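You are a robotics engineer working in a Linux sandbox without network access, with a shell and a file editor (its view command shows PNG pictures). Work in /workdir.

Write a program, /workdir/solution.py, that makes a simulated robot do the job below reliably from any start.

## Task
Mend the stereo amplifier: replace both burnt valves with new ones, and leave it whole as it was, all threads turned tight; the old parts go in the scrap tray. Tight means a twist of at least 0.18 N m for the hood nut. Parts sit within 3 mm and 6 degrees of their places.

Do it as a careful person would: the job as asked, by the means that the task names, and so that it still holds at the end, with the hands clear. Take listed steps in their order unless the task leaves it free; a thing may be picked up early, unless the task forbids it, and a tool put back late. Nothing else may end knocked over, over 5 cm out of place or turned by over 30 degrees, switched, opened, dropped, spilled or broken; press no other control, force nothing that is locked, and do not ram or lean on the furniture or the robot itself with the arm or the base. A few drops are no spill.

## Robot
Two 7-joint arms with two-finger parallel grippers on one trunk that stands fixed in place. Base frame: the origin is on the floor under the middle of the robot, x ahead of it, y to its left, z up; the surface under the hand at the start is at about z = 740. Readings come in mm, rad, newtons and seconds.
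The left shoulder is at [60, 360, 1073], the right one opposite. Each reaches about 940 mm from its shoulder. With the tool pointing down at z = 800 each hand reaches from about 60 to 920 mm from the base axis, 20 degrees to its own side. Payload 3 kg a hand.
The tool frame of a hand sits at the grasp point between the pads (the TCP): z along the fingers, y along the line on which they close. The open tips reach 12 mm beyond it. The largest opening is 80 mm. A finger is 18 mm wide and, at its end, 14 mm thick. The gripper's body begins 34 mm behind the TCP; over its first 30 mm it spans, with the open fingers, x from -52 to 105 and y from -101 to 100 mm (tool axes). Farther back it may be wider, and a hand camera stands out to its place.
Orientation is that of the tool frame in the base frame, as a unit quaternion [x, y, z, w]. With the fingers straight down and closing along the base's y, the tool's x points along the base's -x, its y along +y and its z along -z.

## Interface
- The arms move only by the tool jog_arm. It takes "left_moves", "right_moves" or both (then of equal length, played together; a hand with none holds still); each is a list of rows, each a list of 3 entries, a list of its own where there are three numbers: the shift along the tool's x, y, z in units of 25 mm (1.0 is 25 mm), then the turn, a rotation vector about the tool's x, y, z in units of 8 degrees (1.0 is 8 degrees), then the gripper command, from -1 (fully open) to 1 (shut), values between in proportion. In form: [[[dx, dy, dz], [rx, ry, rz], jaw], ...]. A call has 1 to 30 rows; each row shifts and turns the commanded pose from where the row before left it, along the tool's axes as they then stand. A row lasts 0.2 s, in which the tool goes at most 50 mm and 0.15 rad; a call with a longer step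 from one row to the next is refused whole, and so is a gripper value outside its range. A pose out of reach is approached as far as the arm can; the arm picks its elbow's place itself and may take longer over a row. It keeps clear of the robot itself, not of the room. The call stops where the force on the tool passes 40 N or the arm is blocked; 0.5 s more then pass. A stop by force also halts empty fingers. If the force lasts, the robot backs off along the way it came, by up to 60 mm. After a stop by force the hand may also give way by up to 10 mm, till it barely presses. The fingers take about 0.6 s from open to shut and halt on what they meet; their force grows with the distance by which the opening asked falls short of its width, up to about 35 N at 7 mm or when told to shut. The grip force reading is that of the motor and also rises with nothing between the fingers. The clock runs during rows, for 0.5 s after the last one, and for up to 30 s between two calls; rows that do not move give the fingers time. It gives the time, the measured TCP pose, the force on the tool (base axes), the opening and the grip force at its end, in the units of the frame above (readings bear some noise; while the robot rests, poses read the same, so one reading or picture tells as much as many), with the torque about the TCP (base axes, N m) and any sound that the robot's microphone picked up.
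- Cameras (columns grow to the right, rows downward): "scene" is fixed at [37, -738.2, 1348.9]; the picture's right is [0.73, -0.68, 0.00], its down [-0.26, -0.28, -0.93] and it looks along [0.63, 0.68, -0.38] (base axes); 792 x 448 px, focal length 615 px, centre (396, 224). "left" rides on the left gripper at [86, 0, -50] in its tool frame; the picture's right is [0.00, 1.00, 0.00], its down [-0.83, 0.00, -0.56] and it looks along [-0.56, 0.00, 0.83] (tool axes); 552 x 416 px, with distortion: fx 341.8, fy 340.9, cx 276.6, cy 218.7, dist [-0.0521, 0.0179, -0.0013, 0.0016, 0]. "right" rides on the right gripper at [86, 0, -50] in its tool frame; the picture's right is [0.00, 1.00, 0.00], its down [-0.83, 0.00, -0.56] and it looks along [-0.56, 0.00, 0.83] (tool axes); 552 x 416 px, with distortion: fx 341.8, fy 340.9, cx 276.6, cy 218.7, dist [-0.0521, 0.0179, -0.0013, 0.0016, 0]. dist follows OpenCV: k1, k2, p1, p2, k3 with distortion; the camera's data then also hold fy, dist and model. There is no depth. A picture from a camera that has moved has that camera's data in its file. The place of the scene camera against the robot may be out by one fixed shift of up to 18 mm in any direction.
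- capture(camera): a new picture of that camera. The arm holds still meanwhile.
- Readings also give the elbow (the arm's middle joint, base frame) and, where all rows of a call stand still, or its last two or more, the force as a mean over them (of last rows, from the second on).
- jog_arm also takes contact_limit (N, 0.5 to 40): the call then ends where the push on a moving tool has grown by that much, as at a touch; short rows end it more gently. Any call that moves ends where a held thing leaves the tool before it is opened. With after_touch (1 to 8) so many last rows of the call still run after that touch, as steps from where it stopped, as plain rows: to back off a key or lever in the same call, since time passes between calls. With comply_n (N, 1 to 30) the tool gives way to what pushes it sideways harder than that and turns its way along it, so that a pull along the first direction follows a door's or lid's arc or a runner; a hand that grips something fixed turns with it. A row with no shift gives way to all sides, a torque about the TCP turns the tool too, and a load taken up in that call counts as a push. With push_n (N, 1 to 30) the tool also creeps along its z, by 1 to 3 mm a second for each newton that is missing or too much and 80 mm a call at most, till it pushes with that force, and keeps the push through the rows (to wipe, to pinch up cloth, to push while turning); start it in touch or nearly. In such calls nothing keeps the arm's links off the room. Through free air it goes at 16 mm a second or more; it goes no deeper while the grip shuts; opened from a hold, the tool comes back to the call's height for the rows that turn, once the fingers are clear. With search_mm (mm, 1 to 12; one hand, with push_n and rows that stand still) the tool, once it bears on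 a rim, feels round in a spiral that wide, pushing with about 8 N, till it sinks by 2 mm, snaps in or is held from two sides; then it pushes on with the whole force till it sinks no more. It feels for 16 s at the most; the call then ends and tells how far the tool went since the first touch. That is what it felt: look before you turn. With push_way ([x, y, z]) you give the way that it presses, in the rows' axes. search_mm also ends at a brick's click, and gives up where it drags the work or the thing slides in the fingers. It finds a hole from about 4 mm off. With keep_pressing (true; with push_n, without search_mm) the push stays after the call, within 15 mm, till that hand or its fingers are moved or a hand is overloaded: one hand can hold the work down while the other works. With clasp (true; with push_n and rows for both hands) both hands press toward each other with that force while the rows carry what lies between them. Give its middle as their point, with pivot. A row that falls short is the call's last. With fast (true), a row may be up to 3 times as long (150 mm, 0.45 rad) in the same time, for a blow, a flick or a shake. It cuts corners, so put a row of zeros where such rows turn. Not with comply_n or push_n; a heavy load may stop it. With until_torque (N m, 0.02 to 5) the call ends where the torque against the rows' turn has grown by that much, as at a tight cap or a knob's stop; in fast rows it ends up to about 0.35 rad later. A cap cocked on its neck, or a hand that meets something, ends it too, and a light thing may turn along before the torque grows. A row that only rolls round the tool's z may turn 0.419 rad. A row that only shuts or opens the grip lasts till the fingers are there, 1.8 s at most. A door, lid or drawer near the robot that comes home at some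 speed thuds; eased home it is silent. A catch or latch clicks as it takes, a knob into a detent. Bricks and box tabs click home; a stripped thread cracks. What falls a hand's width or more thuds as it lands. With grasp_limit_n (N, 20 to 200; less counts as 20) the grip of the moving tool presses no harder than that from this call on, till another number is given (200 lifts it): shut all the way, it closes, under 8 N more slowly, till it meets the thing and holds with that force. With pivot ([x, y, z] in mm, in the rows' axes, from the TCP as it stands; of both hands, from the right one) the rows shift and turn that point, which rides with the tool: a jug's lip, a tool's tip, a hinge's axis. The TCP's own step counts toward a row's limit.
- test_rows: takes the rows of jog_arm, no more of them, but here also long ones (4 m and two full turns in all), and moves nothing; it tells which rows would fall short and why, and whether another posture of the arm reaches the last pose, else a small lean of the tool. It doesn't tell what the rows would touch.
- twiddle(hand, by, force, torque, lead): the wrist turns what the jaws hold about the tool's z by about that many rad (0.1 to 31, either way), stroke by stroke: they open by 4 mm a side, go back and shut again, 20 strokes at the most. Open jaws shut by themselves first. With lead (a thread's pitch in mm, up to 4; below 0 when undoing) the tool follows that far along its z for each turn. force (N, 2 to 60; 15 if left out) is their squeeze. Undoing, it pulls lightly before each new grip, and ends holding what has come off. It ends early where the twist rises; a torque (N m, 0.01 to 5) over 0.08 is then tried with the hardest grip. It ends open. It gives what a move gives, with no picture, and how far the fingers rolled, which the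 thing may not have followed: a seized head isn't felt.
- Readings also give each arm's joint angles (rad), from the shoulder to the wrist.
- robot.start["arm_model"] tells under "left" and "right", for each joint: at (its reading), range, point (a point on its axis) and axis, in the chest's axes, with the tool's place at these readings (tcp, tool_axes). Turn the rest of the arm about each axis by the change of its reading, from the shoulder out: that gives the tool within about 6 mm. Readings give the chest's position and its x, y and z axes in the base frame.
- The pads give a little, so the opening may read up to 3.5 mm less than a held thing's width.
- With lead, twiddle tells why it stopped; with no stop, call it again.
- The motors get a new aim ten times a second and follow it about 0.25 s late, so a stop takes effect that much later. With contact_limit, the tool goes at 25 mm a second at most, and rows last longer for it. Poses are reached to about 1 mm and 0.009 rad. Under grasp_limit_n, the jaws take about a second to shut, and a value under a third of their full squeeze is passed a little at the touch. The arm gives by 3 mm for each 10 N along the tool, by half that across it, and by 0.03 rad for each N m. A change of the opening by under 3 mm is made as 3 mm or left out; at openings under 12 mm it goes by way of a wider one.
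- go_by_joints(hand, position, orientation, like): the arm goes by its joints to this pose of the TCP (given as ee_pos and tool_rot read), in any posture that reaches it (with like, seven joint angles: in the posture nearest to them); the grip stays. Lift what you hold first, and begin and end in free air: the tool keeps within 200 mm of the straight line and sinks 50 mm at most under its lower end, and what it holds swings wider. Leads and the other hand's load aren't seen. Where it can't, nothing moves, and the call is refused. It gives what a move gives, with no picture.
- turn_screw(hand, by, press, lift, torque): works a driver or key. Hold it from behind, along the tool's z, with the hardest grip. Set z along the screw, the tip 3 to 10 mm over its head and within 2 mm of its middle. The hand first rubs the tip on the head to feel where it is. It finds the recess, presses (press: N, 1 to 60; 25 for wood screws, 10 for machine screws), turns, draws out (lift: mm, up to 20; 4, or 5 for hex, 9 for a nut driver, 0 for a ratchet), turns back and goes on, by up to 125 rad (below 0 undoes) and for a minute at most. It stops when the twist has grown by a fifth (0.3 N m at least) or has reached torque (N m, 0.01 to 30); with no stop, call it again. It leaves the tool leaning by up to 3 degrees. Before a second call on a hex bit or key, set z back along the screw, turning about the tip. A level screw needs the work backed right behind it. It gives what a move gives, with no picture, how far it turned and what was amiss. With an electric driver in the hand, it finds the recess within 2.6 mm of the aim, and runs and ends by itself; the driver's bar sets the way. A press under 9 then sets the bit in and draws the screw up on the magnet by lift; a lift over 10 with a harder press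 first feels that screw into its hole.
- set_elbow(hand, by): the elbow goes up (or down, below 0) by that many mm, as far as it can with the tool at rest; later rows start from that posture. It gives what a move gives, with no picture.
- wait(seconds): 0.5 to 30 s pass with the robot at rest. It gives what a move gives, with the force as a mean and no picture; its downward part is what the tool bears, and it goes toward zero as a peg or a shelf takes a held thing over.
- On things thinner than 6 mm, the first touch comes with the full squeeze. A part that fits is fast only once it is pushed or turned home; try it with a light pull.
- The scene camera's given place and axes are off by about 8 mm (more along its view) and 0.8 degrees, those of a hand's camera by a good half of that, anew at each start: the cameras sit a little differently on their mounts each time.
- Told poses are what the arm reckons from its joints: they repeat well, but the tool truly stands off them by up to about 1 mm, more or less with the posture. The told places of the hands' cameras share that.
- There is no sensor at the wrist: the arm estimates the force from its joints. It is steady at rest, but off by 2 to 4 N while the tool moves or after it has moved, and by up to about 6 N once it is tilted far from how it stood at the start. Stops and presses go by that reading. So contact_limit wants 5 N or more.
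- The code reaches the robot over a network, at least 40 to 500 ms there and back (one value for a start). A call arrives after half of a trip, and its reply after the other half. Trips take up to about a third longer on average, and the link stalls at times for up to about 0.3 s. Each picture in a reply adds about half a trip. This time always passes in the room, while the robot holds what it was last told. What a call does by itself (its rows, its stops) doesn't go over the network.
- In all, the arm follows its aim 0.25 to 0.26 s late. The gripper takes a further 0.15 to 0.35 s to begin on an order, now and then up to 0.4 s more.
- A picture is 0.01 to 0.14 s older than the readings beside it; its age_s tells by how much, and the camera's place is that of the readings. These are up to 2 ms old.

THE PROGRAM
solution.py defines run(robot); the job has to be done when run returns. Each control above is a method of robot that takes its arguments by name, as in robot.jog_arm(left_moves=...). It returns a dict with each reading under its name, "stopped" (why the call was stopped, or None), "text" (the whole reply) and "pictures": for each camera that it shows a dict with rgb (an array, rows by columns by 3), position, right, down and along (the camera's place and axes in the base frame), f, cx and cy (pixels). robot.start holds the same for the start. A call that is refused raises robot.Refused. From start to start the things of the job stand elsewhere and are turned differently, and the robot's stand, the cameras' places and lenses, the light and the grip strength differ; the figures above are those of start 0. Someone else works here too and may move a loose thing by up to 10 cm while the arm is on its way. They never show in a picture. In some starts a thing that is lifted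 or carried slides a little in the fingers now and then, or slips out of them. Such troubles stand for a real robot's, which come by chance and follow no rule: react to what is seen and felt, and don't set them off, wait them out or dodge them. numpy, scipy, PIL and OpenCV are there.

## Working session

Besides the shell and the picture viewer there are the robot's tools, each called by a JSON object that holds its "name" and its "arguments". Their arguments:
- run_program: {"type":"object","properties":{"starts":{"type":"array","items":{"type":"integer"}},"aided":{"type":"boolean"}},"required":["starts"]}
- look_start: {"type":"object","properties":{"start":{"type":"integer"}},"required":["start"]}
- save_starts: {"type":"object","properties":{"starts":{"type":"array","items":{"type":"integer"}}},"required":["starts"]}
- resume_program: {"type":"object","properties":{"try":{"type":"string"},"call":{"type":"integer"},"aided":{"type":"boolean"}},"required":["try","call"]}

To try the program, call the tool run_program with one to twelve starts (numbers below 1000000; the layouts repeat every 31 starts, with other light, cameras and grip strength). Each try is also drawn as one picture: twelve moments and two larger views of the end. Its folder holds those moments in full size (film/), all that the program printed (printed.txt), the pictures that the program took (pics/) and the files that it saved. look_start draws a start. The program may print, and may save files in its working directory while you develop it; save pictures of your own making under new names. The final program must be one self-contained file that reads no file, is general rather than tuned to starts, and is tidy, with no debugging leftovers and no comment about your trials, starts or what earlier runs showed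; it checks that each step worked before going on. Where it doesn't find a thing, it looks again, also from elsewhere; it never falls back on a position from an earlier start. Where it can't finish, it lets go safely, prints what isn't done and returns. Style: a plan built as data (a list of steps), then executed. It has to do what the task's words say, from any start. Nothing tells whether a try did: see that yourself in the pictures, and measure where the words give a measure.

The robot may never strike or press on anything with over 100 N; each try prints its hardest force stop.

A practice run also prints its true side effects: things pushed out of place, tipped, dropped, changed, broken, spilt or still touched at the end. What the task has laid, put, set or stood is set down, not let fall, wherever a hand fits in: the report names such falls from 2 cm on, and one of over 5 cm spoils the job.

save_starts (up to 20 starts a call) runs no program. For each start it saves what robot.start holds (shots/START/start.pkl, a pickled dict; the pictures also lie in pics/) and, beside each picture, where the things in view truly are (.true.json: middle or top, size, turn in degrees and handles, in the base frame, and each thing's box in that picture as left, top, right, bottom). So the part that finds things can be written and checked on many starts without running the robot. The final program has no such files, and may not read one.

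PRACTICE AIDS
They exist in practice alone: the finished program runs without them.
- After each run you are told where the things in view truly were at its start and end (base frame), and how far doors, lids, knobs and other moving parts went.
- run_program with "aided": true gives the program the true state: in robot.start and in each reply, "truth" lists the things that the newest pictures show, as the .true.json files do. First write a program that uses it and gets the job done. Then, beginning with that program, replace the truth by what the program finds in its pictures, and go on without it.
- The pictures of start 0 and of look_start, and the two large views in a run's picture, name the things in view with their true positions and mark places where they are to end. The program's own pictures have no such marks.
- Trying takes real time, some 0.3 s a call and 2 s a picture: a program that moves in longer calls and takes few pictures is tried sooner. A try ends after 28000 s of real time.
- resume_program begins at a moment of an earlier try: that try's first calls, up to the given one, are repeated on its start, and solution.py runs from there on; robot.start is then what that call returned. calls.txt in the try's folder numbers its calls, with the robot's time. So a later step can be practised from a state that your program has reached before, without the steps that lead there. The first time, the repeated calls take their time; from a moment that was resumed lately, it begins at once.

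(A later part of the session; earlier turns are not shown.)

```bash
cd /workdir && cat parts/50_job.py
```

```text
# ---------------------------------------------------------------- the workshop: what is where, and how to get there

SEATS = {"hood nut": Pose((0, 0, 133)), "hood": Pose((0, 0, 125)),                   # in the amplifier's frame
         "left socket": Pose((0, 42, 86)), "right socket": Pose((0, -42, 86))}
RESTING = vec(5, 5, 1.2, 2, 2, 7)            # how far a resting thing may be from where it was seen: mm, degrees
SEATED = vec(0.6, 0.6, 1, 0, 0, 2)
STEADY = vec(2, 2, 0.7, 0, 0, 0.7)
IN_HAND = vec(4, 0.3, 4, 0.7, 8, 0.7)        # in the tool's frame
ANY_WAY = np.array([turn(Z, a) @ turn(Y, tilt) for tilt, step in ((0, 360), (30, 45), (60, 20), (91, 12), (112, 20))
                    for a in range(0, 360, step)])
UPRIGHT = np.array([turn(Z, a) for a in range(-90, 90, 6)])
# How a kind is sought: its attitudes, how high its first colour patch rests, the shake (mm, degrees) for hone,
# the share of its edges that must show where it is expected, and the merit from which a search is beyond doubt.
Habit = namedtuple("Habit", "attitudes height jitter edges plain")
HABITS = {NEW: Habit(ANY_WAY, 14, vec(3, 3, 3, 7, 7, 7), 0.55, 0.82),
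          BURNT: Habit(ANY_WAY, 14, vec(3, 3, 3, 7, 7, 7), 0.5, 0.85),
          NUT: Habit(np.array([ANY_WAY[0], turn(X, 180), *ANY_WAY[27:57:2]]), 10, vec(3, 3, 2, 6, 6, 6), 0.5, 0.78),
          HOOD: Habit(UPRIGHT, 21, vec(4, 4, 1, 1, 1, 3), 0.55, 0.85),
          TRAY: Habit(UPRIGHT, 25, vec(5, 5, 0, 0, 0, 3), 0.5, 0.8),
          HOLDER: Habit(UPRIGHT, 20, vec(4, 4, 0, 0, 0, 3), 0.5, 0.8),
          AMP: Habit(UPRIGHT, 48, vec(8, 8, 0, 0, 0, 3), 0.38, 0.65)}


class Workshop:
    def __init__(self, robot):
        self.robot, self.hands = robot, [Hand(robot, name) for name in ("left", "right")]
        self.amp, self.bench, self.tray, self.holder = (Thing(kind) for kind in (AMP, BENCH, TRAY, HOLDER))
        self.nut, self.hood = Thing(NUT), Thing(HOOD)
        self.burnt = {socket: Thing(BURNT) for socket in ("left socket", "right socket")}
        self.new = [Thing(NEW), Thing(NEW)]
        self.fitted = {"hood nut": self.nut, "hood": self.hood, **self.burnt}       # what sits in which seat
        self.things = [self.amp, self.bench, self.tray, self.holder, *self.fitted.values(), *self.new]

    def seat(self, name):
        return self.amp.pose @ SEATS[name]

    def unseat(self, thing):
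        self.fitted = {name: part for name, part in self.fitted.items() if part is not thing}

    def parts(self, thing):
        return list(self.fitted.values()) if thing is self.amp else []

    def other(self, hand):
        return self.hands[hand is self.hands[0]]

    def around(self, *without):
        """The things whose places are known, but for those in a hand; the large ones count even while in doubt."""
        without += tuple(hand.load for hand in self.hands)
        return [t for t in self.things if t not in without and (t.known or t.pose and t in (self.amp, self.tray))]

    def grounds(self, thing):
        """What the thing might rest on."""
        larger = (self.amp, self.tray, self.holder, self.hood) if thing.kind.turned else ()
        return [self.bench] + [t for t in self.around() if t in larger and t.pose.axis[2] > 0.99]

    def obstacles(self, hand, *without):
        room = [Thing(kind, self.bench.pose) for kind in (SIDE_WALL, BACK) if self.bench.known]
        return self.around(*without) + room + [Thing(IDLE_ARM, self.other(hand).berth)]

    # ------------------------------------------------------------ moving through the free air

    def hazard(self, points):
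        """How bad it would be to lose a load at these points: at the table's edge, or among the transformers."""
        inland = self.bench.pose.inverse()(points)[..., 0] - BENCH.low[0]
        x, y, _ = np.moveaxis(self.amp.pose.inverse()(points), -1, 0)
        return (np.maximum(125 - inland, 0) / 22) ** 2 + (abs(y) < 150) * np.clip(x / 5, 0, 10)

    def way(self, hand, goal, things):
        """A clear way for the hand to the goal; or None."""
        start = hand.aim
        load = hand.load and Thing(hand.load.kind, hand.hold.tool.inverse())
        ends = clearance([start, goal], things, hand.width, load, 20.0)

        def checked(stops, margin):
            poses = hand.route(stops, things)
            if poses:
                from_ends = np.linalg.norm(np.array([a.p for a in poses])[:, None] - [start.p, goal.p], axis=2)
                need = np.minimum((ends + 0.15 * from_ends).min(1) - 2, margin)
                if (clearance(poses, things, hand.width, load, 20.0) > need).all() and hand.reaches(poses):
                    return poses
            return None

        for stops in detours(start, goal, 0.3 * hand.chain.shoulder):
            poses = checked(stops, 18)
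            if poses:
                return load and checked(lowered(hand, [start] + poses, load, things, self.hazard), 7) or poses
        return None

    def travel(self, hand, goal):
        """Takes the hand to the goal, with the other one out of the way."""
        if goal is not hand.berth:
            self.park(self.other(hand))
        things = self.obstacles(hand)
        poses = self.way(hand, goal, things)
        if not poses:
            self.change_posture(hand, goal, things)
            poses = self.way(hand, goal, things)
        stopped = hand.follow(poses) if poses else "there is no clear way"
        if stopped:
            raise Trouble(f"the {hand.name} hand did not get to its goal: {stopped}")

    def change_posture(self, hand, goal, things):
        """High above the bench, goes by the joints into the posture that suits the goal."""
        def aloft(pose):
            inward = unit((hand.berth.p - pose.p) * (1, 1, 0) + 1e-6)
            return Pose(pose.p + 60 * inward + (MAT_HEIGHT + 300 - pose.p[2]) * Z, pose.R)
        poses = self.way(hand, aloft(hand.aim), things) or self.way(hand, hand.aim.shifted(80 * Z), things)
        q, reached, _ = hand.chain.solve([aloft(goal)])
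        if poses and reached[0] and not hand.follow(poses):
            hand.note(self.robot.go_by_joints(hand=hand.name, position=list(aloft(goal).p), like=list(q[0]),
                                              orientation=list(Rotation.from_matrix(goal.R).as_quat())))
            hand.aim = hand.pose

    def park(self, hand):
        if not hand.parked:
            self.travel(hand, hand.berth)
            hand.parked = True

    def back_off(self, hand, way, by=STAND_OFF):
        stopped = hand.move(hand.aim.shifted(by * way), 10)
        if stopped:
            raise Trouble(f"the {hand.name} hand did not come free: {stopped}")

    # ------------------------------------------------------------ looking

    def views_of(self, hand, point, distance, count):
        """Up to that many pictures of a point, from sides as unlike as the arm allows."""
        pitches, things = (-15, 0, 15, 30), self.obstacles(hand)
        attitudes = [turn(Z, yaw) @ DOWN @ turn(Y, pitch) for pitch in pitches for yaw in range(0, 360, 20)]
        poses = [Pose(point - R @ CAMERA(distance * unit(vec(0, -0.12, 1))), R) for R in attitudes]
        costs = hand.ease(poses, things) + np.repeat((0.6, 0, 0.4, 1), 18)
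        costs += np.where(clearance(poses, things, hand.width, most=25.0) > 22, 0, np.inf)
        views, eyes = [], placed(CAMERA.p[None], poses)[:, 0]
        while len(views) < count and costs.min() < 12:
            best = np.argmin(costs + vec(*(apart(hand.aim, a)[1] for a in poses)) / 150)
            costs[best] = np.inf
            try:
                self.travel(hand, poses[best])
            except Trouble:
                costs += 3
                continue
            views.append(hand.look())
            costs += 4 * np.maximum(1 - np.linalg.norm(eyes - eyes[best], axis=1) / (0.8 * distance), 0)
        return views

    def nearest_hands(self, point):
        """The hands by their fitness to look at a point: the near one, and rather the one that is already out."""
        return sorted(self.hands, key=lambda hand: np.linalg.norm(hand.chain.shoulder - point)
                      + 60 * hand.parked - 1000 * bool(hand.load))

    def views_over(self, point):
        for hand in self.nearest_hands(point):
            self.calibrate(hand)
            views = self.views_of(hand, point, 320, 2)
            if views:
                return views
        return []

    def settle(self, thing, pose, views, spread, frame=None):
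        """Fits the thing to the pictures from that pose on; gives the share of its edges that show, and its pose."""
        parts = self.parts(thing)
        others = [t for t in self.things if t.known and t is not thing and t not in parts]

        def fitted(start, frame, spread, reach):
            group = [Thing(t.kind, start @ thing.pose.inverse() @ t.pose) for t in parts] + [Thing(thing.kind, start)]
            (share, count), = fit(views, [(group, frame or Pose(start.p), spread)], others, reach)
            return share * count / (count + 3), group[-1]

        share, trial = fitted(pose, frame, np.minimum(spread, 3), 5)
        if thing.kind.turned and not frame and thing not in self.fitted.values():
            for rest in at_rest(trial, self.grounds(thing), np.mean([view.camera.p for view in views], 0)):
                resting = fitted(rest, None, vec(2, 2, 0.7, 0, 0, 3), 4)
                if resting[0] > share - 0.12:
                    share, trial = resting
        return share, swung(pose, trial.pose.p, trial.pose.axis) if thing.kind.turned else trial.pose

    def colouring(self, thing, pose, views):
        return rate(thing.kind, pose.p[None], pose.R[None], views, 1.5)[1][0]

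    def track(self, thing, views, spread, frame=None):
        """Follows a thing that should be within about the spread of where it was; tells whether it is."""
        score, pose = self.settle(thing, thing.pose, views, spread * (0.4 if frame else 1), frame)
        best, axes = score + 0.05, frame.R if frame else np.eye(3)
        if spread.max() > 3:
            guesses = hone(thing.kind, views, thing.pose.p[None], thing.pose.R[None], spread, axes, 2)
            if thing is self.nut and not frame:                # only from close by does it show which side is up
                guesses += [a @ Pose(R=turn(X, 180)) for a in (thing.pose, *guesses)]
            for guess in guesses:
                other = self.settle(thing, guess, views, spread, frame)
                shift, twist = thing.off(other[1])
                merit = other[0] - 0.012 * shift - 0.003 * min(twist, 180 - twist)
                if merit > best:
                    best, (score, pose) = merit, other
        seen = score > HABITS[thing.kind].edges
        if seen:
            self.shift(thing, pose)
        return seen

    def shift(self, thing, pose):
        """Notes a new pose for a thing; the amplifier takes its parts along."""
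        for part in self.parts(thing):
            part.pose = pose @ thing.pose.inverse() @ part.pose
        thing.pose = pose

    def sight(self, thing, views, middle, radius):
        """The likeliest pose of the thing within the radius, after its merit: how well the pictures bear it out."""
        habit, others = HABITS[thing.kind], self.around(thing, *self.parts(thing))
        alike = [t for t in others if {t.kind, thing.kind} <= {NEW, BURNT}]
        spots = tops(area(-radius, radius, -radius, radius, 0, 6) + middle, self.grounds(thing)) + habit.height * Z
        best = 0, None
        for guess in search(thing.kind, views, spots[gap(spots, alike, 12.0) > 10], habit.attitudes, habit.jitter, 4):
            if thing.pose and not thing.kind.turned and apart(guess, thing.pose)[1] > 90:
                guess = guess @ Pose(R=turn(Z, 180))
            merit, pose = self.settle(thing, guess, views, habit.jitter + vec(0, 0, 1, 0, 0, 0))
            merit += 0.25 * self.colouring(thing, pose, views) - 0.2 * (not borne(Thing(thing.kind, pose), others))
            if merit > best[0] and all(t.off(pose)[0] > 20 for t in alike):
                best = merit, pose
        return best

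    def spot(self, thing, views, middle, radius):
        """Seeks the thing in the pictures, anywhere within the radius; tells whether it plainly shows."""
        merit, pose = self.sight(thing, views, middle, radius)
        thing.known = merit > HABITS[thing.kind].plain
        if thing.known:
            self.shift(thing, pose)
        return thing.known

    def find(self, thing):
        """Looks for a thing where it was last seen, then all over the bench; gives the pictures that show it."""
        if thing in self.fitted.values():
            thing.known = True
            views = self.find(self.amp)
            if self.track(thing, views, SEATED):
                return views
            self.unseat(thing)
        habit, last = HABITS[thing.kind], (thing.pose or self.bench.pose).p
        points = [self.bench.pose((x, y, 20)) for x in (-70, 140) for y in (-350, -175, 0, 175, 350)]
        best, found, point, checks = habit.plain - 0.15, None, vec(*last[:2], MAT_HEIGHT + 20), 3
        while best < habit.plain and points:
            views = self.views_over(point)
            merit, pose = self.sight(thing, views, point, 170) if views else (0, None)
            if merit > best:
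                best, found = merit, (pose, views)
            if merit == best and checks and np.linalg.norm((pose.p - point)[:2]) > 50:
                point, checks = pose.p, checks - 1             # a doubtful sight, off to one side: look straight at it
            else:
                point = points.pop(np.linalg.norm(points - last, axis=1).argmin())
        if not found:
            raise Trouble(f"the {thing.kind.name} is nowhere to be seen")
        self.shift(thing, found[0])
        thing.known = True
        return found[1]

    def calibrate(self, hand):
        """Learns, from pictures of the amplifier, how the hand's camera sits and how far its arm's readings are out."""
        if hand.calibrated:
            return
        hand.grip(50)
        views, before = self.views_of(hand, self.amp.pose((0, 0, 90)), 240, 3), self.amp.pose
        if not views:
            return
        mount = seat(views)
        for view in views:
            view.mount = view.mount @ mount
        self.shift(self.amp, hone(AMP, views, before.p[None], before.R[None], HABITS[AMP].jitter)[0])
        group = [self.amp, *self.fitted.values()]
        for reach in (8, 4):
            (edges, _), (fingers, _) = fit(views, [(group, self.amp.pose, vec(10, 10, 5, 0, 0, 4))],
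                                           self.around(*group), reach, vec(2, 2, 2, 0.6, 0.6, 0.6), 0.5)
        if min(edges, fingers) < 0.65:
            self.shift(self.amp, before)
            raise Trouble(f"the {hand.name} camera does not show the amplifier where it should be")
        if self.other(hand).calibrated:
            hand.bias = before.p - self.amp.pose.p
            hand.correct(hand.bias)
            self.shift(self.amp, self.amp.pose.shifted(hand.bias))
        hand.mount, hand.calibrated = views[0].mount, True
```

```bash
cd /workdir && cat parts/60_steps.py
```

```text
# ---------------------------------------------------------------- handling things

# Degrees from upright at which a kind may be let go on the mat, the best first; it then settles by itself.
TILTS = {NEW: (92, 70, 50), BURNT: (92, 70, 50), NUT: (0, 15, 30, 90, 105, 180), HOOD: (0,)}


class Job(Workshop):
    first_views = ()                         # the pictures from which the bench is placed

    def plan(self, thing, goals, rank, limit=25, hands=None):
        """The cheapest way for either hand to bring the thing to a goal; or None."""
        plans = [plan_move(hand, thing, goals, grasps(thing.kind, rank), self.obstacles(hand, thing), limit)
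                 for hand in hands or self.hands]
        return min(filter(None, plans), key=lambda plan: plan.cost + 0.7 * plan.hand.parked, default=None)

    def free_places(self, thing, tilt):
        return free_places(thing, self.bench, self.around(thing), tilt)

    def able_hands(self, thing, *without):
        """The hands that could get some grip on the thing, if those others were not there."""
        ways = grasps(thing.kind, MAKESHIFT)
        return [h for h in self.hands if plan_move(h, thing, [(thing.pose, 0)], ways, self.obstacles(h, thing, *without))]

    def plan_halt(self, thing, goals=()):
        """A move to a place on the mat from which the thing can be taken on to a goal; failing that, to any."""
        hands = self.able_hands(thing)
        for tilt in TILTS[thing.kind] if hands else ():
            places, plans = self.free_places(thing, tilt), []
            for hand in hands if tilt == TILTS[thing.kind][0] else ():
                near = [(a, cost) for a, cost in places if np.linalg.norm((a.p - hand.chain.shoulder)[:2]) < 790]
                halts = sum((plan_halts(h, thing.kind, near, goals, self.obstacles(h, thing)) for h in self.hands), [])
                plans.append(self.plan(thing, halts, MAKESHIFT, hands=[hand]))
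            plan = min(filter(None, plans), key=lambda plan: plan.cost, default=None)
            elsewhere = [(a, cost) for a, cost in places if max(thing.off(a) / vec(120, 60)) > 1]
            plan = plan or self.plan(thing, elsewhere, MAKESHIFT, hands=hands)
            if plan:
                return plan
        return None

    def approach(self, hand, thing, pick):
        """Looks at the thing from close by and sets the fingers round it; False if it has moved too far for that."""
        self.calibrate(hand)
        grasp, things = pick.goal.inverse() @ pick.tool, self.obstacles(hand, thing)
        width, was = pick.grasp.width, thing.pose
        self.travel(hand, pick.tool @ Pose(-STAND_OFF * Z))
        hand.grip(width + 22)
        view, fitted = hand.look(), thing in self.fitted.values()
        if fitted:
            self.track(self.amp, [view], STEADY)
        if not self.track(thing, [view], SEATED if fitted else RESTING):
            thing.known = False
            return False
        tool = thing.pose @ grasp
        room = {play: clearance([tool, tool @ Pose(-15 * Z)], things, width + play).min() for play in (22, 14, 9, 5)}
        if thing.off(was)[0] > 8 or thing.off(was)[1] > 8 or room[5] < -0.7:
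            return False
        hand.opening = width + next((play for play in room if room[play] > min(3, room[5] - 0.5)), 5)
        hand.follow([tool @ Pose(-STAND_OFF * Z)] * 3)
        hand.move(tool, 6, contact_limit=8)
        if apart(hand.pose, tool)[0] > 4:
            hand.snags.append(tool)
            self.back_off(hand, -hand.aim.axis)
            raise Trouble(f"the hand met something on its way to the {thing.kind.name}")
        return True

    def lift(self, hand, thing, width):
        """Shuts the fingers on the thing and lifts it."""
        hand.grip(0)
        if not width - 4.5 < hand.width < width + 5:
            hand.grip(width + 10)
            self.back_off(hand, -hand.aim.axis)
            raise Trouble(f"the fingers did not close on the {thing.kind.name}")
        held = hand.pose.inverse() @ thing.pose
        held = swung(held, held.p * (1, 0, 1), unit(held.axis * (1, 0, 1)))
        hand.load, hand.hold = thing, Grasp(held.inverse(), hand.width, 0)
        self.unseat(thing)
        self.back_off(hand, Z, LIFT)

    def take(self, thing, plan):
        """Picks the thing up as planned; False if it turns out to lie otherwise."""
        if self.approach(plan.hand, thing, plan.pick):
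            self.lift(plan.hand, thing, plan.pick.grasp.width)
        return plan.hand.load is thing

    def move_over(self, thing, goals=()):
        """Moves the thing to a roomy place on the mat; False if no hand can."""
        plan = self.plan_halt(thing, goals)
        if plan and self.take(thing, plan):
            self.lay_down(plan.hand, plan.place)
        return bool(plan)

    def loose_parts(self):
        return [t for t in (self.nut, self.hood, *self.new) if t.known and t not in self.fitted.values()]

    def make_room(self, thing):
        """Moves a neighbour that keeps the fingers from the thing; False if there is none to move."""
        near = [t for t in self.loose_parts() if t is not thing and gap(t.pose(t.kind.skin), [thing], 50.0).min() < 50]
        return any(self.able_hands(thing, other) and self.move_over(other) for other in near)

    def fetch(self, thing, goals, rank=FIRM):
        """Gets the thing into a hand, in a grip that suits one of the goals; gives the hand and that stance."""
        for _ in range(8):
            if not thing.known:
                self.find(thing)
            plan = self.plan(thing, goals(), rank, 6 if thing.kind is NEW else 25)
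            if plan and self.take(thing, plan):
                return plan.hand, plan.place
            if not (plan or self.move_over(thing, goals()) or self.make_room(thing)):
                break
        thing.known = thing in self.fitted.values()
        raise Trouble(f"no grip on the {thing.kind.name} was found")

    def hover(self, hand, place, height, base=None):
        """Holds the load over its goal and looks at both; gives the tool's pose that puts it there."""
        thing, goal = hand.load, place.goal
        self.travel(hand, place.tool.shifted(height * Z))
        view = hand.look()
        if self.track(thing, [view], IN_HAND * (0.25 if thing is self.nut else 1, 1, 1, 1, 1, 1), hand.pose):
            hand.hold = hand.hold._replace(tool=thing.pose.inverse() @ hand.pose)
        elif base is self.amp:
            raise Trouble(f"the {thing.kind.name} is not clearly seen in the hand")
        if base:
            was = base.pose
            if not self.track(base, [view], STEADY):
                base.known = False
                raise Trouble(f"the {base.kind.name} is not where it was")
            goal = base.pose @ was.inverse() @ goal
        tool = (swung(thing.pose, goal.p, goal.axis) if thing.kind.turned else goal) @ hand.hold.tool
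        if apart(tool, place.tool)[1] > 20 or clearance([tool], self.obstacles(hand), hand.width)[0] < -2:
            raise Trouble(f"the {thing.kind.name} has slid too far in the fingers")
        hand.move(tool.shifted(height * Z), 10)
        return tool

    def release(self, hand):
        """Opens the fingers as far as there is room, and draws them back."""
        width, things = hand.width, self.obstacles(hand)
        hand.let_go(width + next((play for play in (16, 10) if clearance([hand.aim], things, width + play)[0] > 2), 6))
        self.back_off(hand, -hand.aim.axis)

    def lay_down(self, hand, place, base=None):
        """Lowers the load till it touches, and lets go."""
        thing = hand.load
        tool = self.hover(hand, place, LIFT, base)
        hand.move(tool.shifted(30 * Z), 10)
        for _ in range(2):                     # the force reading is noisy, so an early touch is felt for twice
            hand.move(tool.shifted(-5 * Z), 3, contact_limit=5)
            if hand.pose.p[2] < tool.p[2] + 12:
                break
        else:
            self.back_off(hand, Z)
            self.review(place.goal.p)
            raise Trouble(f"something is in the way of the {thing.kind.name}")
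        hand.move(hand.pose.shifted(0.5 * Z), 3)
        self.release(hand)
        thing.known = False
        if not base:
            view = hand.look()
            thing.known = self.track(thing, [view], RESTING) or self.spot(thing, [view], thing.pose.p, 70)

    def review(self, point):
        """Looks over a part of the mat and notes where the loose things there are now."""
        views = self.views_over(point)
        for thing in (self.tray, self.holder, self.hood, self.nut, *self.new, *self.burnt.values()):
            loose = thing not in self.fitted.values() and all(hand.load is not thing for hand in self.hands)
            if loose and views and (not thing.known or np.linalg.norm(thing.pose.p - point) < 130):
                if not (thing.known and self.track(thing, views, STEADY)):
                    self.spot(thing, views, point, 190)

    def set_aside(self, hand):
        """Puts down what the hand holds: a burnt valve in the tray, anything else on the mat."""
        thing = hand.load
        if thing.kind is BURNT:
            if not self.tray.known:
                self.find(self.tray)
            for place in stances(hand, BURNT, tray_places(self.tray, self.around()), [hand.hold], self.obstacles(hand)):
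                return self.lay_down(hand, place, self.tray)
        for tilt in TILTS[thing.kind]:
            for place in stances(hand, thing.kind, self.free_places(thing, tilt), [hand.hold], self.obstacles(hand)):
                return self.lay_down(hand, place)
        raise Trouble(f"there is no place to put the {thing.kind.name}")

    def free_hands(self):
        for hand in self.hands:
            hand.aim = hand.pose
            if hand.load:
                hand.move(hand.aim.shifted(15 * Z), 8)
                self.set_aside(hand)
            elif hand.width < 20:
                hand.grip(40)

    def over(self, thing, base):
        return gap(vec(*thing.pose.p[:2], base.pose.p[2] + 1)[None], [base])[0] < 0

    def tidy_up(self):
        """Frees the hands, finds what has gone astray, and takes fallen parts off the amplifier and out of the tray."""
        self.free_hands()
        for thing in self.things:
            if thing.pose and not thing.known and thing is not self.holder:
                self.find(thing)
        for thing in self.loose_parts():
            if any(self.over(thing, base) for base in (self.amp, self.tray) if base.known):
                self.move_over(thing)

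    # ------------------------------------------------------------ the steps of the job

    def find_amplifier(self):
        if self.first_views:
            self.withdraw()
            views = [View(self.robot.capture(camera="scene")["pictures"]["scene"])]
            views += self.views_of(self.hands[1], vec(620, -50, MAT_HEIGHT + 48), 420, 1)
        else:
            pictures = self.robot.start["pictures"]
            views = [View(pictures["scene"])] + [View(pictures[h.name], h.mount, h.width) for h in self.hands]
        self.first_views = views
        poses = search(AMP, views, area(200, 1000, -800, 800, MAT_HEIGHT + 48, 12), UPRIGHT, HABITS[AMP].jitter)
        if not poses:
            raise Trouble("the amplifier is nowhere to be seen")
        self.amp.pose, self.amp.known = poses[0], True
        for name, part in self.fitted.items():
            part.pose, part.known = self.seat(name), True
        self.find_bench(views)
        self.calibrate(self.nearest_hands(self.amp.pose((0, 100, 0)))[0])

    def find_bench(self, views):
        middles = self.amp.pose(area(-100, 130, -260, 260, 0, 10))
        self.bench.pose = hone(BENCH, views, middles, np.tile(self.amp.pose.R, (len(middles), 1, 1)),
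                               vec(6, 6, 0, 0, 0, 0.5))[0]
        self.bench.known = True

    def survey(self, side):
        """Looks over one end of the mat for the loose things."""
        point = self.bench.pose((0, 260 * side, 10))
        views = self.views_over(point)
        self.find_bench(self.first_views + views)
        self.first_views += views
        for thing in (self.tray, self.holder, *self.new):
            if not thing.known:
                self.spot(thing, views, point, 190)

    def check_loose_things(self):
        for thing in (self.tray, *self.new):
            if not thing.known:
                self.find(thing)

    def at_nut(self):
        """Sets the fingers round the nut on its post; gives the hand, or None if the nut was not there."""
        plan = self.plan(self.nut, [(self.nut.pose, 0)], USUAL)
        if not plan:
            raise Trouble("the nut is out of reach")
        if self.approach(plan.hand, self.nut, plan.pick):
            return plan.hand
        self.find(self.nut)
        return None

    def unscrew_nut(self):
        for _ in range(8):
            if self.nut not in self.fitted.values():
                return
            hand = self.at_nut()
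            if hand and "come off" in hand.twiddle(self.nut, -31):
                self.nut.pose = Pose(hand.pose((0, 0, 7.5)))
                self.lift(hand, self.nut, 26)
                self.set_aside(hand)
            elif hand:
                self.back_off(hand, Z)
        raise Trouble("the nut does not come off")

    def take_off_hood(self):
        if self.hood in self.fitted.values():
            self.lay_down(*self.fetch(self.hood, lambda: self.free_places(self.hood, 0)))

    def scrap(self, socket):
        valve = self.burnt[socket]
        for _ in range(3):
            if valve not in self.fitted.values():
                self.review(self.tray.pose((0, 0, 20)))
            for thing in (self.tray, valve):
                if not thing.known:
                    self.find(thing)
            if self.over(valve, self.tray) and valve.pose.p[2] < self.tray.pose.p[2] + 45:
                return
            self.lay_down(*self.fetch(valve, lambda: tray_places(self.tray, self.around(valve))), self.tray)
        raise Trouble("the burnt valve is not in the tray")

    def check_seat(self, hand, thing, name):
        """Looks whether the thing that was just let go sits in its seat."""
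        seat_, self.fitted[name] = self.seat(name), thing
        thing.known = self.track(thing, [hand.look()], np.full(6, 2.0))
        if not thing.known or abs(thing.pose.p[2] - seat_.p[2]) > 3 or max(thing.off(seat_) / vec(5, 6)) > 1:
            self.unseat(thing)
            raise Trouble(f"the {thing.kind.name} does not sit in its place")
        thing.pose = seat_

    def plug_in(self, socket):
        spare = [valve for valve in self.new if valve not in self.fitted.values()]
        def goals():
            return [(self.seat(socket), 0)]
        def effort(valve):
            plan = valve.known and (self.plan(valve, goals(), FIRM, 6) or self.plan_halt(valve, goals()))
            return plan.cost if plan else np.inf
        valve = min(spare, key=effort) if len(spare) > 1 else spare[0]
        hand, place = self.fetch(valve, goals)
        for _ in range(3):
            tool = self.hover(hand, place, 28, self.amp)
            hand.move(tool.shifted(15 * Z), 4, contact_limit=6)
            hand.press(22, 4)
            if "snap" in hand.reply.get("heard", "") or valve.off(self.seat(socket))[0] < 3:
                self.release(hand)
                return self.check_seat(hand, valve, socket)
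            hand.move(tool.shifted(28 * Z), 6)
            place = place._replace(goal=self.seat(socket), tool=tool)
        raise Trouble("the valve does not go into its socket")

    def lower_on_post(self, thing, name, rest):
        """Brings the thing down over the post till it stands that far above its seat; gives the hand, still shut."""
        hand, place = self.fetch(thing, lambda: [(self.seat(name).shifted(rest * Z), 0)], USUAL)
        for _ in range(3):
            tool = self.hover(hand, place, 24, self.amp)
            hand.move(tool.shifted(-3 * Z), 3, contact_limit=5)
            if hand.pose.p[2] > tool.p[2] + 3:
                hand.press(8, 3)
            if hand.pose.p[2] < tool.p[2] + 3:
                return hand
            hand.move(tool.shifted(24 * Z), 6)
            place = place._replace(goal=self.seat(name).shifted(rest * Z), tool=tool)
        raise Trouble(f"the {thing.kind.name} does not go over the post")

    def put_on_hood(self):
        hand = self.lower_on_post(self.hood, "hood", 0)
        self.release(hand)
        self.check_seat(hand, self.hood, "hood")

    def screw_on_nut(self):
        for _ in range(6):
            if self.nut in self.fitted.values():
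                hand, by = self.at_nut(), 31
            else:
                hand, by = self.lower_on_post(self.nut, "hood nut", 6), 12
                self.fitted["hood nut"] = self.nut
            if hand:
                stopped = hand.twiddle(self.nut, by, torque=0.3)
                self.back_off(hand, Z)
                if "torque asked" in stopped:
                    return self.check_seat(hand, self.nut, "hood nut")
        raise Trouble("the nut does not get tight")

    def withdraw(self):
        for hand in sorted(self.hands, key=lambda hand: hand.parked):
            self.park(hand)


PLAN = [("find the amplifier", Job.find_amplifier),
        ("look over the left end of the mat", Job.survey, 1),
        ("look over the right end of the mat", Job.survey, -1),
        ("find the scrap tray and the new valves", Job.check_loose_things),
        ("unscrew the hood nut and set it aside", Job.unscrew_nut),
        ("take off the hood and set it aside", Job.take_off_hood),
        ("put the right burnt valve in the scrap tray", Job.scrap, "right socket"),
        ("put the left burnt valve in the scrap tray", Job.scrap, "left socket"),
        ("plug a new valve into the right socket", Job.plug_in, "right socket"),
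        ("plug a new valve into the left socket", Job.plug_in, "left socket"),
        ("put the hood back on", Job.put_on_hood),
        ("screw the hood nut on tight", Job.screw_on_nut),
        ("take the hands clear", Job.withdraw)]
ATTEMPTS = 5


def attempt(job, what, *actions):
    """Does the actions, and all of them anew after each mishap; tells whether they got done."""
    for _ in range(ATTEMPTS):
        try:
            for action, *args in actions:
                action(job, *args)
            return True
        except (Trouble, job.robot.Refused) as trouble:
            print(f"While trying to {what}: {trouble}.")
    return False


def run(robot):
    job = Job(robot)
    for n, (what, *action) in enumerate(PLAN):
        if not attempt(job, what, [Job.tidy_up], action):
            attempt(job, "let go and take the hands clear", [Job.free_hands], [Job.withdraw])
            print("Not done: " + "; ".join(what for what, *_ in PLAN[n:]) + ".")
            return
    print("The amplifier is mended.")
```

```bash
cd /workdir && cat dev/wrap.py dev/brief.sh dev/h.py dev/ed.py dev/lib.py; cat dev/chaos.py; ls dev
```

```text
# ================================================================ development logging
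import builtins, pickle, time, traceback, sys as _sys
_LOG = open('log.txt', 'w')
_S = dict(t=0, n=0, truth=[], call=0, t0=time.time(), cpu=time.process_time())
np.set_printoptions(precision=1, suppress=True, linewidth=200)
def log(*a): builtins.print('%6.1f' % _S['t'], *a, file=_LOG, flush=True)
def print(*a):
    if a != _S.get('said'): builtins.print('[%.0f]' % _S['t'], str(a[0])[:130])
    _S['said'] = a; log('PRINT', *a)
_CHAOS = {}
def _chaos(k):
    if _S.get('fuse') is None or 'push_n' in k: return
    name = 'left' if 'left_moves' in k else 'right'; hand = _S['job'].hands[name == 'right']; rows = k[name + '_moves']
    if not hand.load: _S['fuse'] = None; return
    n = _S['fuse']; _S['fuse'] -= len(rows)
    if n >= len(rows): return
    _S['fuse'] = None; rows = [list(r) for r in rows[:n + 3]]
    for r in rows[n:]: r[2] = float(1 - min(hand.width + 12, 80) / 40)
    k[name + '_moves'] = rows + [[[0, 0, 0], [0, 0, 0], rows[-1][2]]] * min(3, 30 - len(rows)); k.pop('contact_limit', None)
    return True
def _light(job, r, x, h, t, w):
    key = (_S.get('step'), t.kind.name); rng = _S.setdefault('rng', np.random.default_rng(int(abs(job.amp.pose.p[:2]).sum() * 100)))
    _S['fuse'] = None
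    if key not in _S and rng.random() < _CHAOS.get(_S.get('step'), _CHAOS.get(t.kind.name, 0)): _S[key] = 1; _S['fuse'] = int(rng.integers(0, 20)); log('  FUSE', _S['fuse'])
class Proxy:
    def __init__(s, r): s.r, s.start, s.Refused = r, r.start, r.Refused
    def __getattr__(s, name):
        def call(**k):
            drop = _chaos(k) if name == 'jog_arm' else None
            try: r = getattr(s.r, name)(**k)
            except s.Refused as e: log('   REFUSED', name, e); raise
            if drop: r['stopped'] = 'CHAOS: the held thing left the tool'
            _S['call'] += 1; _S['t'] = r.get('time_s', _S['t'])
            if r.get('truth'): _S['truth'] = r['truth']
            if name == 'capture': _S['pic'] = r['pictures'][k['camera']]
            o = {a: (len(b) if a.endswith('moves') else b) for a, b in k.items() if a != 'push_way'}
            if name == 'test_rows':
                if 'every row is in reach' not in r['text']: log('   test_rows', r['text'][:300].replace('\n', ' '))
            elif name != 'capture':
                h = k.get('hand') or ('left' if 'left_moves' in k else 'right')
                if r.get('stopped') or r.get('heard') or name != 'jog_arm' or len(o) > 1 or np.linalg.norm(r[h + '_ft_force']) > 8:
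                    log('   #%d' % _S['call'], name, o, np.array(r[h + '_ee_pos']), 'F', np.array(r[h + '_ft_force']), 'w', r[h + '_width'], 'q', np.array(r[h + '_joint angles']), '|', r.get('stopped'), '|', r.get('heard', ''), r.get('fingers rolled', ''))
            return r
        return call
_NAMES = {'amplifier': 'stereo amplifier', 'nut': 'hood nut', 'hood': 'valve hood', 'tray': 'scrap tray', 'holder': 'valve holder', 'bench': 'kit board'}
_MID = {'amplifier': (28, 0, 69), 'hood': (0, 0, -10.5), 'tray': (0, 0, 17.5), 'holder': (0, 0, 10), 'bench': (0, 0, -4)}
def _desc(t):
    if t.pose is None: return t.kind.name + ' none'
    p = t.pose(_MID.get(t.kind.name, (0, 0, 0))); tilt = np.degrees(np.arccos(np.clip(t.pose.axis[2], -1, 1)))
    s = f'{t.kind.name} {p} tilt {tilt:.1f} ' + (f'dir {np.degrees(np.arctan2(t.pose.axis[1], t.pose.axis[0])):.0f}' if t.kind.turned else f'yaw {t.pose.yaw:.1f}')
    c = [a for a in _S['truth'] if a['name'] == _NAMES.get(t.kind.name, t.kind.name) and 'centre' in a]
    if c:
        a = min(c, key=lambda a: np.linalg.norm(p - a['centre'])); s += f" ERR {p - a['centre']} (true tilt {a.get('tilt')} yaw {a.get('yaw')})"
    return s
def _draw(v, things, name):
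    im = np.clip(np.exp(v.image) - 20, 0, 255)[..., ::-1].astype(np.uint8); S = 2
    im = cv2.resize(im, None, fx=S, fy=S, interpolation=cv2.INTER_CUBIC)
    for P, _ in [outline(t, v, things) for t in things] + ([outline(Thing(v.fingers, v.tool), v, None)] if v.fingers else []):
        for p in v.project(P)[0]: cv2.circle(im, tuple(np.round(((p + .5) * S - .5) * 8).astype(int)), 8, (255, 255, 0), -1, cv2.LINE_AA, 3)
    cv2.imwrite(name, im, [cv2.IMWRITE_JPEG_QUALITY, 88])
def _state(job): return [(t.kind.name, t.known, None if t.pose is None else (t.pose.p, t.pose.R)) for t in job.things]
_look = Hand.look
def look(self):
    v = _look(self); _S['n'] += 1; v.n = _S['n']; job = _S['job']
    pic = dict(_S['pic']); pic['rgb'] = cv2.imencode('.png', pic['rgb'])[1]
    pickle.dump(dict(pic=pic, mount=(self.mount.p, self.mount.R), width=self.width, bias=self.bias, truth=_S['truth'], state=_state(job), hand=self.name,
                     load=self.load and job.things.index(self.load), fitted={k: job.things.index(t) for k, t in job.fitted.items()}), open('v%03d.pkl' % v.n, 'wb'))
    log('  look', v.n, self.name, '#%d' % _S['call'], self.pose.p, 'axis', np.round(self.pose.axis * 100).astype(int), 'w', self.width, 'q', self.joints)
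    return v
Hand.look = look
_fit, _rate = fit, rate
def fit(*a, **k):
    r = _fit(*a, **k); _S['fit'] = ' '.join('%.2f/%d' % x for x in r)
    if _sys._getframe(1).f_code.co_name == 'calibrate': log('    fit', _S['fit'])
    return r
def _wrap(cls, name, before=None, after=None):
    f = getattr(cls, name)
    def g(self, *a, **k):
        x = before(self, *a, **k) if before else None
        r = f(self, *a, **k)
        if after: after(self, r, x, *a, **k)
        return r
    setattr(cls, name, g)
def _settled(job, r, was, thing, pose, views, *a, **k):
    c = _rate(thing.kind, r[1].p[None], r[1].R[None], views, 1.5)
    log('    settle %.2f' % r[0], _S['fit'], 'c %.2f' % c[1][0], _desc(Thing(thing.kind, r[1])))
def _shown(job, r, was, thing, views, *a, **k):
    log('   %s' % ('seen' if r else 'NOT SEEN'), _desc(thing), 'moved %.1f mm %.1f deg' % thing.off(was) if was and thing.pose else '')
    for v in views:
        if hasattr(v, 'n'): _draw(v, [t for t in job.things if t.known or t is thing and t.pose], 'a%03d.jpg' % v.n)
_wrap(Workshop, 'settle', None, _settled)
for _n in ('track', 'spot'): _wrap(Workshop, _n, lambda j, t, *a, **k: t.pose, _shown)
_wrap(Workshop, 'sight', None, lambda j, r, x, t, *a: log('   sight %.2f' % r[0], _desc(Thing(t.kind, r[1]))))
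_wrap(Workshop, 'find', lambda j, t: log(' FIND', _desc(t)), lambda j, r, x, t: _shown(j, True, None, t, r))
_wrap(Job, 'review', lambda j, p: log(' review', p))
def _cal(job, r, was, hand):
    if not was: log('  calibrated', hand.name, hand.calibrated, hand.mount.p, np.degrees(Rotation.from_matrix(hand.mount.R).as_rotvec()), 'bias', hand.bias, _desc(job.amp))
_wrap(Workshop, 'calibrate', lambda j, h: h.calibrated, _cal)
_wrap(Workshop, 'change_posture', lambda j, h, g, t: log('  POSTURE', h.name, h.aim.p, g.p, h.joints))
_wrap(Job, 'find_bench', None, lambda j, *a: log('  ', _desc(j.bench), '|', _desc(j.amp)))
def _lean(g): return np.degrees(np.arctan2(g.tool.axis[0], -g.tool.axis[2]))
_wrap(Job, 'approach', lambda j, h, t, pick: log(' approach', h.name, _desc(t), 'lean %.0f cost %.1f' % (_lean(pick.grasp), pick.cost), pick.grasp.tool.p), lambda j, r, *a: log('  approach ->', r))
_wrap(Job, 'lift', None, lambda j, r, x, h, t, w: log('  lifted, width', h.width))
_wrap(Job, 'lift', None, _light)
_wrap(Job, 'hover', lambda j, h, place, *a, **k: log(' hover', h.name, place.goal.p, 'cost %.1f' % place.cost), lambda j, r, x, h, place, *a, **k: log('  hover ->', r.p - place.tool.p, '%.1f deg' % apart(r, place.tool)[1]))
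_wrap(Job, 'release', lambda j, h: log('  release', _desc(h.load) if h.load else None, 'w', h.width))
_wrap(Job, 'check_seat', None, lambda j, r, x, h, t, n: log('  seated', n, '%.1f mm %.1f deg' % t.off(j.seat(n))))
_wrap(Job, 'move_over', lambda j, t, *a: log(' move_over', _desc(t)), lambda j, r, *a: log('  move_over ->', r))
_wrap(Job, 'make_room', lambda j, t: log(' make_room', _desc(t)))
_wrap(Job, '__init__', None, lambda j, *a: _S.update(job=j))
_way = Workshop.way
def way(self, hand, goal, things):
    r = _way(self, hand, goal, things)
    if r is None:
        start = hand.aim; q, ok, _ = hand.chain.solve([start, goal])
        load = hand.load and Thing(hand.load.kind, hand.hold.tool.inverse())
        log('  NO WAY', hand.name, start.p, start.axis, goal.p, goal.axis, 'joints', hand.joints, 'model', q[0], q[1], ok, hand.ease([start, goal], things),
            {t.kind.name: clearance([start, goal], [t], hand.width, load, 20.0) for t in things if clearance([start, goal], [t], hand.width, load, 20.0).min() < 15})
    return r
Workshop.way = way
def _P(a): return None if a is None else (a.p.tolist(), a.R.tolist())
def _U(a): return None if a is None else Pose(*a)
def _save(job, step):
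    ix = job.things.index
    pickle.dump(dict(step=step, n=_S['n'], call=_S['call'], things=[(t.known, _P(t.pose)) for t in job.things], fitted={k: ix(t) for k, t in job.fitted.items()},
                     start={k: _S['start'][k] for k in ('arm_model', 'chest position', 'chest axes')},
                     hands=[dict(mount=_P(h.mount), bias=h.bias.tolist(), offset=h.offset.tolist(), aim=_P(h.aim), opening=float(h.opening), parked=h.parked, calibrated=h.calibrated,
                                 load=h.load and ix(h.load), hold=h.hold and (_P(h.hold.tool), h.hold.width)) for h in job.hands]), open('state%03d.pkl' % _S['call'], 'wb'))
_attempt, _run = attempt, run
def attempt(job, what, *a):
    names = [s[0] for s in PLAN]
    if what in names:
        if _RESUME and names.index(what) < _RESUME['step']: return True
        if names.index(what) > 3: _save(job, names.index(what))
    _S['step'] = what; log('STEP', what, '#%d' % _S['call']); return _attempt(job, what, *a)
def _restore(job, *a):
    R = _RESUME
    for t, (known, pose) in zip(job.things, R['things']): t.known, t.pose = known, _U(pose)
    job.fitted = {k: job.things[i] for k, i in R['fitted'].items()}
    for h, d in zip(job.hands, R['hands']):
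        h.mount, h.bias, h.aim, h.opening, h.parked, h.calibrated = _U(d['mount']), np.array(d['bias']), _U(d['aim']), d['opening'], d['parked'], d['calibrated']
        h.load = d['load'] and job.things[d['load']]; h.hold = d['hold'] and Grasp(_U(d['hold'][0]), d['hold'][1], 0)
        h.offset = np.array(d.get('offset', (0., 0, 0))); h.note(_S['start'])
    _S.update(n=R['n'], call=R['call'])
def run(robot):
    px = Proxy(robot); px.start = _S['start'] = dict(robot.start)
    _S['truth'] = robot.start.get('truth') or []
    if _RESUME:
        px.start.update(_RESUME['start'])
        blank = dict(position=(0, 0, 0), right=X, down=Y, along=Z, f=300, cx=20, cy=20, rgb=np.zeros((40, 40, 3)))
        px.start['pictures'] = dict(left=blank, right=blank, scene=blank)
        _wrap(Job, '__init__', None, _restore)
    else: pickle.dump(px.start, open('start.pkl', 'wb'))
    try: _run(px)
    except Exception: log(traceback.format_exc()); builtins.print(traceback.format_exc()[-600:])
    builtins.print('robot %.0f s, real %.0f s, cpu %.0f s, %d calls, %d looks' % (_S['t'], time.time() - _S['t0'], time.process_time() - _S['cpu'], _S['call'], _S['n']))
_RESUME = None
#!/bin/sh
# short view of a log: brief.sh run [from [to]]
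awk -v a=${2:-0} -v b=${3:-99999} '$1>=a && $1<=b' /workdir/runs/$1/log.txt | grep -v "settle\|  look \|approach -> True\|lifted\|seated" | sed -e "s/ (true tilt/ (t/; s/{'[a-z]*_moves': /{/; s/stopped in row \([0-9]*\) ([a-z]* hand): /@\1 /; s/the force on the tool changed.*/TOUCH/; s/; the commanded pose.*|/ |/; s/ q \[[^]]*\]//; s/  */ /g" | cut -c1-${W:-170}
exec(open('/workdir/dev/lib.py').read())
NAMES = {'amplifier': 'stereo amplifier', 'nut': 'hood nut', 'hood': 'valve hood', 'tray': 'scrap tray', 'holder': 'valve holder', 'bench': 'kit board'}
MID = {'amplifier': (28, 0, 69), 'hood': (0, 0, -10.5), 'tray': (0, 0, 17.5), 'holder': (0, 0, 10), 'bench': (0, 0, -4)}
class H0:
    load=None
def ortho(R): return Rotation.from_matrix(R).as_matrix()
def load(f):
    """a job as it stood at this look, and the view"""
    d=pickle.load(open(f,'rb')); pic=dict(d['pic']); pic['rgb']=cv2.imdecode(pic['rgb'],1)
    v=View(pic,Pose(*d['mount']),d['width'],d['bias']); v.truth=d['truth']; v.name=f[-22:-4]
    J=Job.__new__(Job); global Hand
    keep=Hand; Hand=lambda *a:H0(); Job.__init__(J,None); Hand=keep
    for t,(n,k,p) in zip(J.things,d['state']):
        t.pose=p and Pose(p[0],ortho(p[1])); t.known=k
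    J.fitted={k:J.things[i] for k,i in d['fitted'].items()}
    J.hand=J.hands[d['hand']=='right']; J.hand.load=d['load'] and J.things[d['load']]; J.hand.pose=v.tool
    return J,v
def trues(v,kind): return [a for a in v.truth if a['name']==NAMES.get(kind.name,kind.name) and 'centre' in a]
def tilt(t): return angle_between(t.pose.axis,Z)
def err(t,v):
    c=trues(v,t.kind)
    if not c or t.pose is None: return vec(99,99,99),99
    p=t.pose(MID.get(t.kind.name,(0,0,0))); a=min(c,key=lambda a:np.linalg.norm(p-a['centre']))
    return p-a['centre'],tilt(t)-a['tilt']
def label(kind,a,views,others):
    c=vec(*a['centre']); R=np.array([turn(Z,d)@turn(Y,a['tilt']) for d in range(0,360,3)])
    e,col=rate(kind,np.tile(c,(len(R),1)),R,views,2); t=Thing(kind,Pose(c,R[(e+.3*col).argmax()]))
    s=fit(views,[([t],Pose(c),vec(1,1,.7,.7,.7,2))],others,4)[0]; return t,s
def files(pat): return sorted(glob.glob(f'/workdir/runs/{pat}/v[0-9]*.pkl'))
def sub(p,a,b):
    p='/workdir/'+p; s=open(p).read(); assert s.count(a)==1,(p,a,s.count(a)); open(p,'w').write(s.replace(a,b))
def between(p,a,b,new):
    p='/workdir/'+p; s=open(p).read(); assert s.count(a)==1,(p,a,s.count(a)); i=s.index(a); j=s.index(b,i+1) if b else len(s); open(p,'w').write(s[:i]+new+s[j:])
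import glob,pickle,time,json,sys,os
for f in sorted(glob.glob('/workdir/parts/*.py')): exec(compile(open(f).read().replace('        self.low = (self.solids','        self.groups = list(edges); self.low = (self.solids'),f,'exec'))
np.set_printoptions(precision=2, suppress=True, linewidth=170)
def angle_between(a,b): return np.degrees(np.arccos(np.clip(np.dot(unit(a), unit(b)), -1, 1)))
def level(x,y,z,yaw): return Pose((x,y,z),turn(Z,yaw))
def along(p,axis): return swung(Pose(),p,unit(axis))
def loadv(f,mount=Pose()):
    d=pickle.load(open(f,'rb')); p=d['pic']; r=d['read']
    h=min(('left','right'),key=lambda h:np.linalg.norm(np.array(r.get(h+'_ee_pos',(1e4,0,0)))-p['position']))
    v=View(p,mount,r.get(h+'_width',80.0)); v.truth=r.get('truth'); v.name=f; return v
def truths(s):
    T={}
    for c in ('scene','left','right'):
        for t in json.load(open(f'/workdir/shots/{s%31}/pics/000_{c}.true.json'))['things']: T[(t['name'],tuple(t.get('centre',t.get('top'))))]=t
    return list(T.values())
def trueamp(s):
    t=[t for t in truths(s) if t['name']=='hood nut'][0]; return level(*t['centre'][:2],748,t['yaw']+90)
def world(s):
    A=trueamp(s); T=lambda k,*p:Thing(k,A@Pose(p))
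    return dict(amp=T(AMP,0,0,0),hood=T(HOOD,0,0,125),nut=T(NUT,0,0,133),b0=T(BURNT,0,-42,86),b1=T(BURNT,0,42,86),bench=T(BENCH,55,0,0),wall=T(SIDE_WALL,55,0,0),back=T(BACK,55,0,0),tray=T(TRAY,25,-280,0),holder=T(HOLDER,15,260,0))
def six(P): return np.r_[P.p,np.degrees(Rotation.from_matrix(P.R).as_rotvec())]
def draw(v,things,S=1,fing=True,others=None):
    im=np.clip(np.exp(v.image)-20,0,255)[...,::-1].astype(np.uint8); im=cv2.resize(im,None,fx=S,fy=S,interpolation=cv2.INTER_CUBIC)
    L=[outline(t,v,things if others is None else others) for t in things]+([outline(Thing(v.fingers,v.tool),v,None)] if fing and v.fingers else [])
    for P,_ in L:
        for p in v.project(P)[0]: cv2.circle(im,tuple(np.round(((p+.5)*S-.5)*8).astype(int)),8,(255,255,0),-1,cv2.LINE_AA,3)
    return im
def sheet(ims,cols,out='/workdir/v/a.png'):
    H=max(i.shape[0] for i in ims);W=max(i.shape[1] for i in ims)
    ims=[cv2.copyMakeBorder(i,0,H-i.shape[0],0,W-i.shape[1],0) for i in ims]
    while len(ims)%cols: ims.append(ims[0]*0)
    cv2.imwrite(out,np.vstack([np.hstack(ims[i:i+cols]) for i in range(0,len(ims),cols)]))

SETS=[(14,31,'r'),(14,31,'l'),(14,32,'r'),(14,32,'l'),(14,49,'r')]+[(15,s,h) for s in(39,45,60,58) for h in 'rl']
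def views(r,s,h,mount=Pose()): return [loadv(f,mount) for f in sorted(glob.glob(f'/workdir/runs/{r:03d}_start{s}/{h}[0-9]*.pkl'),key=lambda f:(len(f),f))]
def calibrated():
    C=pickle.load(open('/workdir/v/cal.pkl','rb')); out={}
    for k in SETS:
        V=views(*k)
        for v,(p,R,sl) in zip(V,C[k]): v.mount=Pose(p,R); v.slack=sl
        out[k]=V
    return out
def groupfit(name,data,reach=8,ringy=True):
    """data: list of (view, thing, others); fits a displacement for each edge group"""
    n=len(data[0][1].kind.groups)
    for g in range(n):
        Js,Os,Ss=[],[],[]
        for v,t,others in data:
            E=t.kind.groups[g]; k=Kind('g',t.kind.solids,[E],turned=t.kind.turned)
            P,T=outline(Thing(k,t.pose),v,others)
            if not len(P): continue
            px,_,loc=v.project(P); N=v.across(loc,T); flat=N*v.focal/loc[:,2:]
            pull=np.c_[flat,-np.sum(flat*loc[:,:2],1)/loc[:,2]]@v.camera.R.T@t.pose.R
            L=t.pose.inverse()(P); c=np.zeros(3) if t.kind.turned else E[:,:3].mean(0); rad=unit((L-c)*(1,1,0)+1e-9)
            isring=np.ptp(E[:,3:6],axis=0).max()>0.5 or t.kind.turned
            Js.append(np.c_[pull*((0,0,1) if t.kind.turned else 1),np.sum(pull*rad,1)*isring]); o,s=v.steps(px,N,reach); Os.append(o); Ss.append(s)
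        if not Js: continue
        J,O,S=map(np.concatenate,(Js,Os,Ss)); x=np.zeros(4)
        for blur in np.geomspace(reach/2,.7,25):
            l=S*np.exp(-.5*((O-(J@x)[:,None])/blur)**2); w=l.sum(1)/(l.sum(1)+.25); tg=(l*O).sum(1)/(l.sum(1)+1e-9)
            H=J.T@(w[:,None]*J)+np.eye(4)*w.sum()*.003; x=np.linalg.solve(H,J.T@(w*tg))
        sup=(S*(abs(O-(J@x)[:,None])<1.2)).max(1).mean(); E=data[0][1].kind.groups[g]
        print(name,g,'at',E[:,:3].mean(0).round(1),'d',x,'n',len(J),'sup %.2f'%sup)
class Fake:
    def __init__(s,n): s.start=pickle.load(open(f'/workdir/shots/{n%31}/start.pkl','rb'))
def desc(p):
    if not p: return 'none'
    g=p.pick.grasp.tool; lean=np.degrees(np.arctan2(g.axis[0],-g.axis[2])); back=-g.p[0]/g.axis[0] if abs(g.axis[0])>.01 else 0
    q=p.hand.chain.solve([p.pick.tool,p.place.tool])[0]
    return f'{p.hand.name[0]} {p.cost:.1f} (pick {p.pick.cost:.1f}) lean {lean:.0f} z {(g.p+back*g.axis)[2]:.0f} back {back:.0f} side {np.degrees(np.arcsin(p.pick.tool.R[2,1])):.0f} q567 {q[0,4:].round(1)} {q[1,4:].round(1)}'
def idle(h): return Thing(IDLE_ARM,Pose((380,-h.side*400,1080),DOWN))
def bestp(ps): return min([p for p in ps if p],key=lambda p:p.cost,default=None)
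_CHAOS = {'nut': 0.6, 'burnt valve': 0.5, 'new valve': 0.5, 'hood': 0.8, 'take off the hood and set it aside': 0.3}
base.py
brief.sh
c1.py
c2.py
c3.py
c4.py
c5.py
c6.py
cat.py
chaos.py
collect.py
e1.py
e10.py
e2.py
e3.py
e4.py
e5.py
e6.py
e7.py
e8.py
e9.py
ed.py
fit0.py
flip.py
h.py
lib.py
mk.sh
mock.py
mont.py
mot.py
p1.py
p2.py
p3.py
p4.py
p5.py
p6.py
p7.py
paths.py
q1.py
stats.py
t1.py
t10.py
t11.py
t12.py
t2.py
t3.py
t4.py
t5.py
t6.py
t7.py
t8.py
t9.py
tl.py
u1.py
u2.py
u3.py
u4.py
u5.py
u6.py
w1.py
w2.py
w3.py
w4.py
w5.py
wrap.py
```

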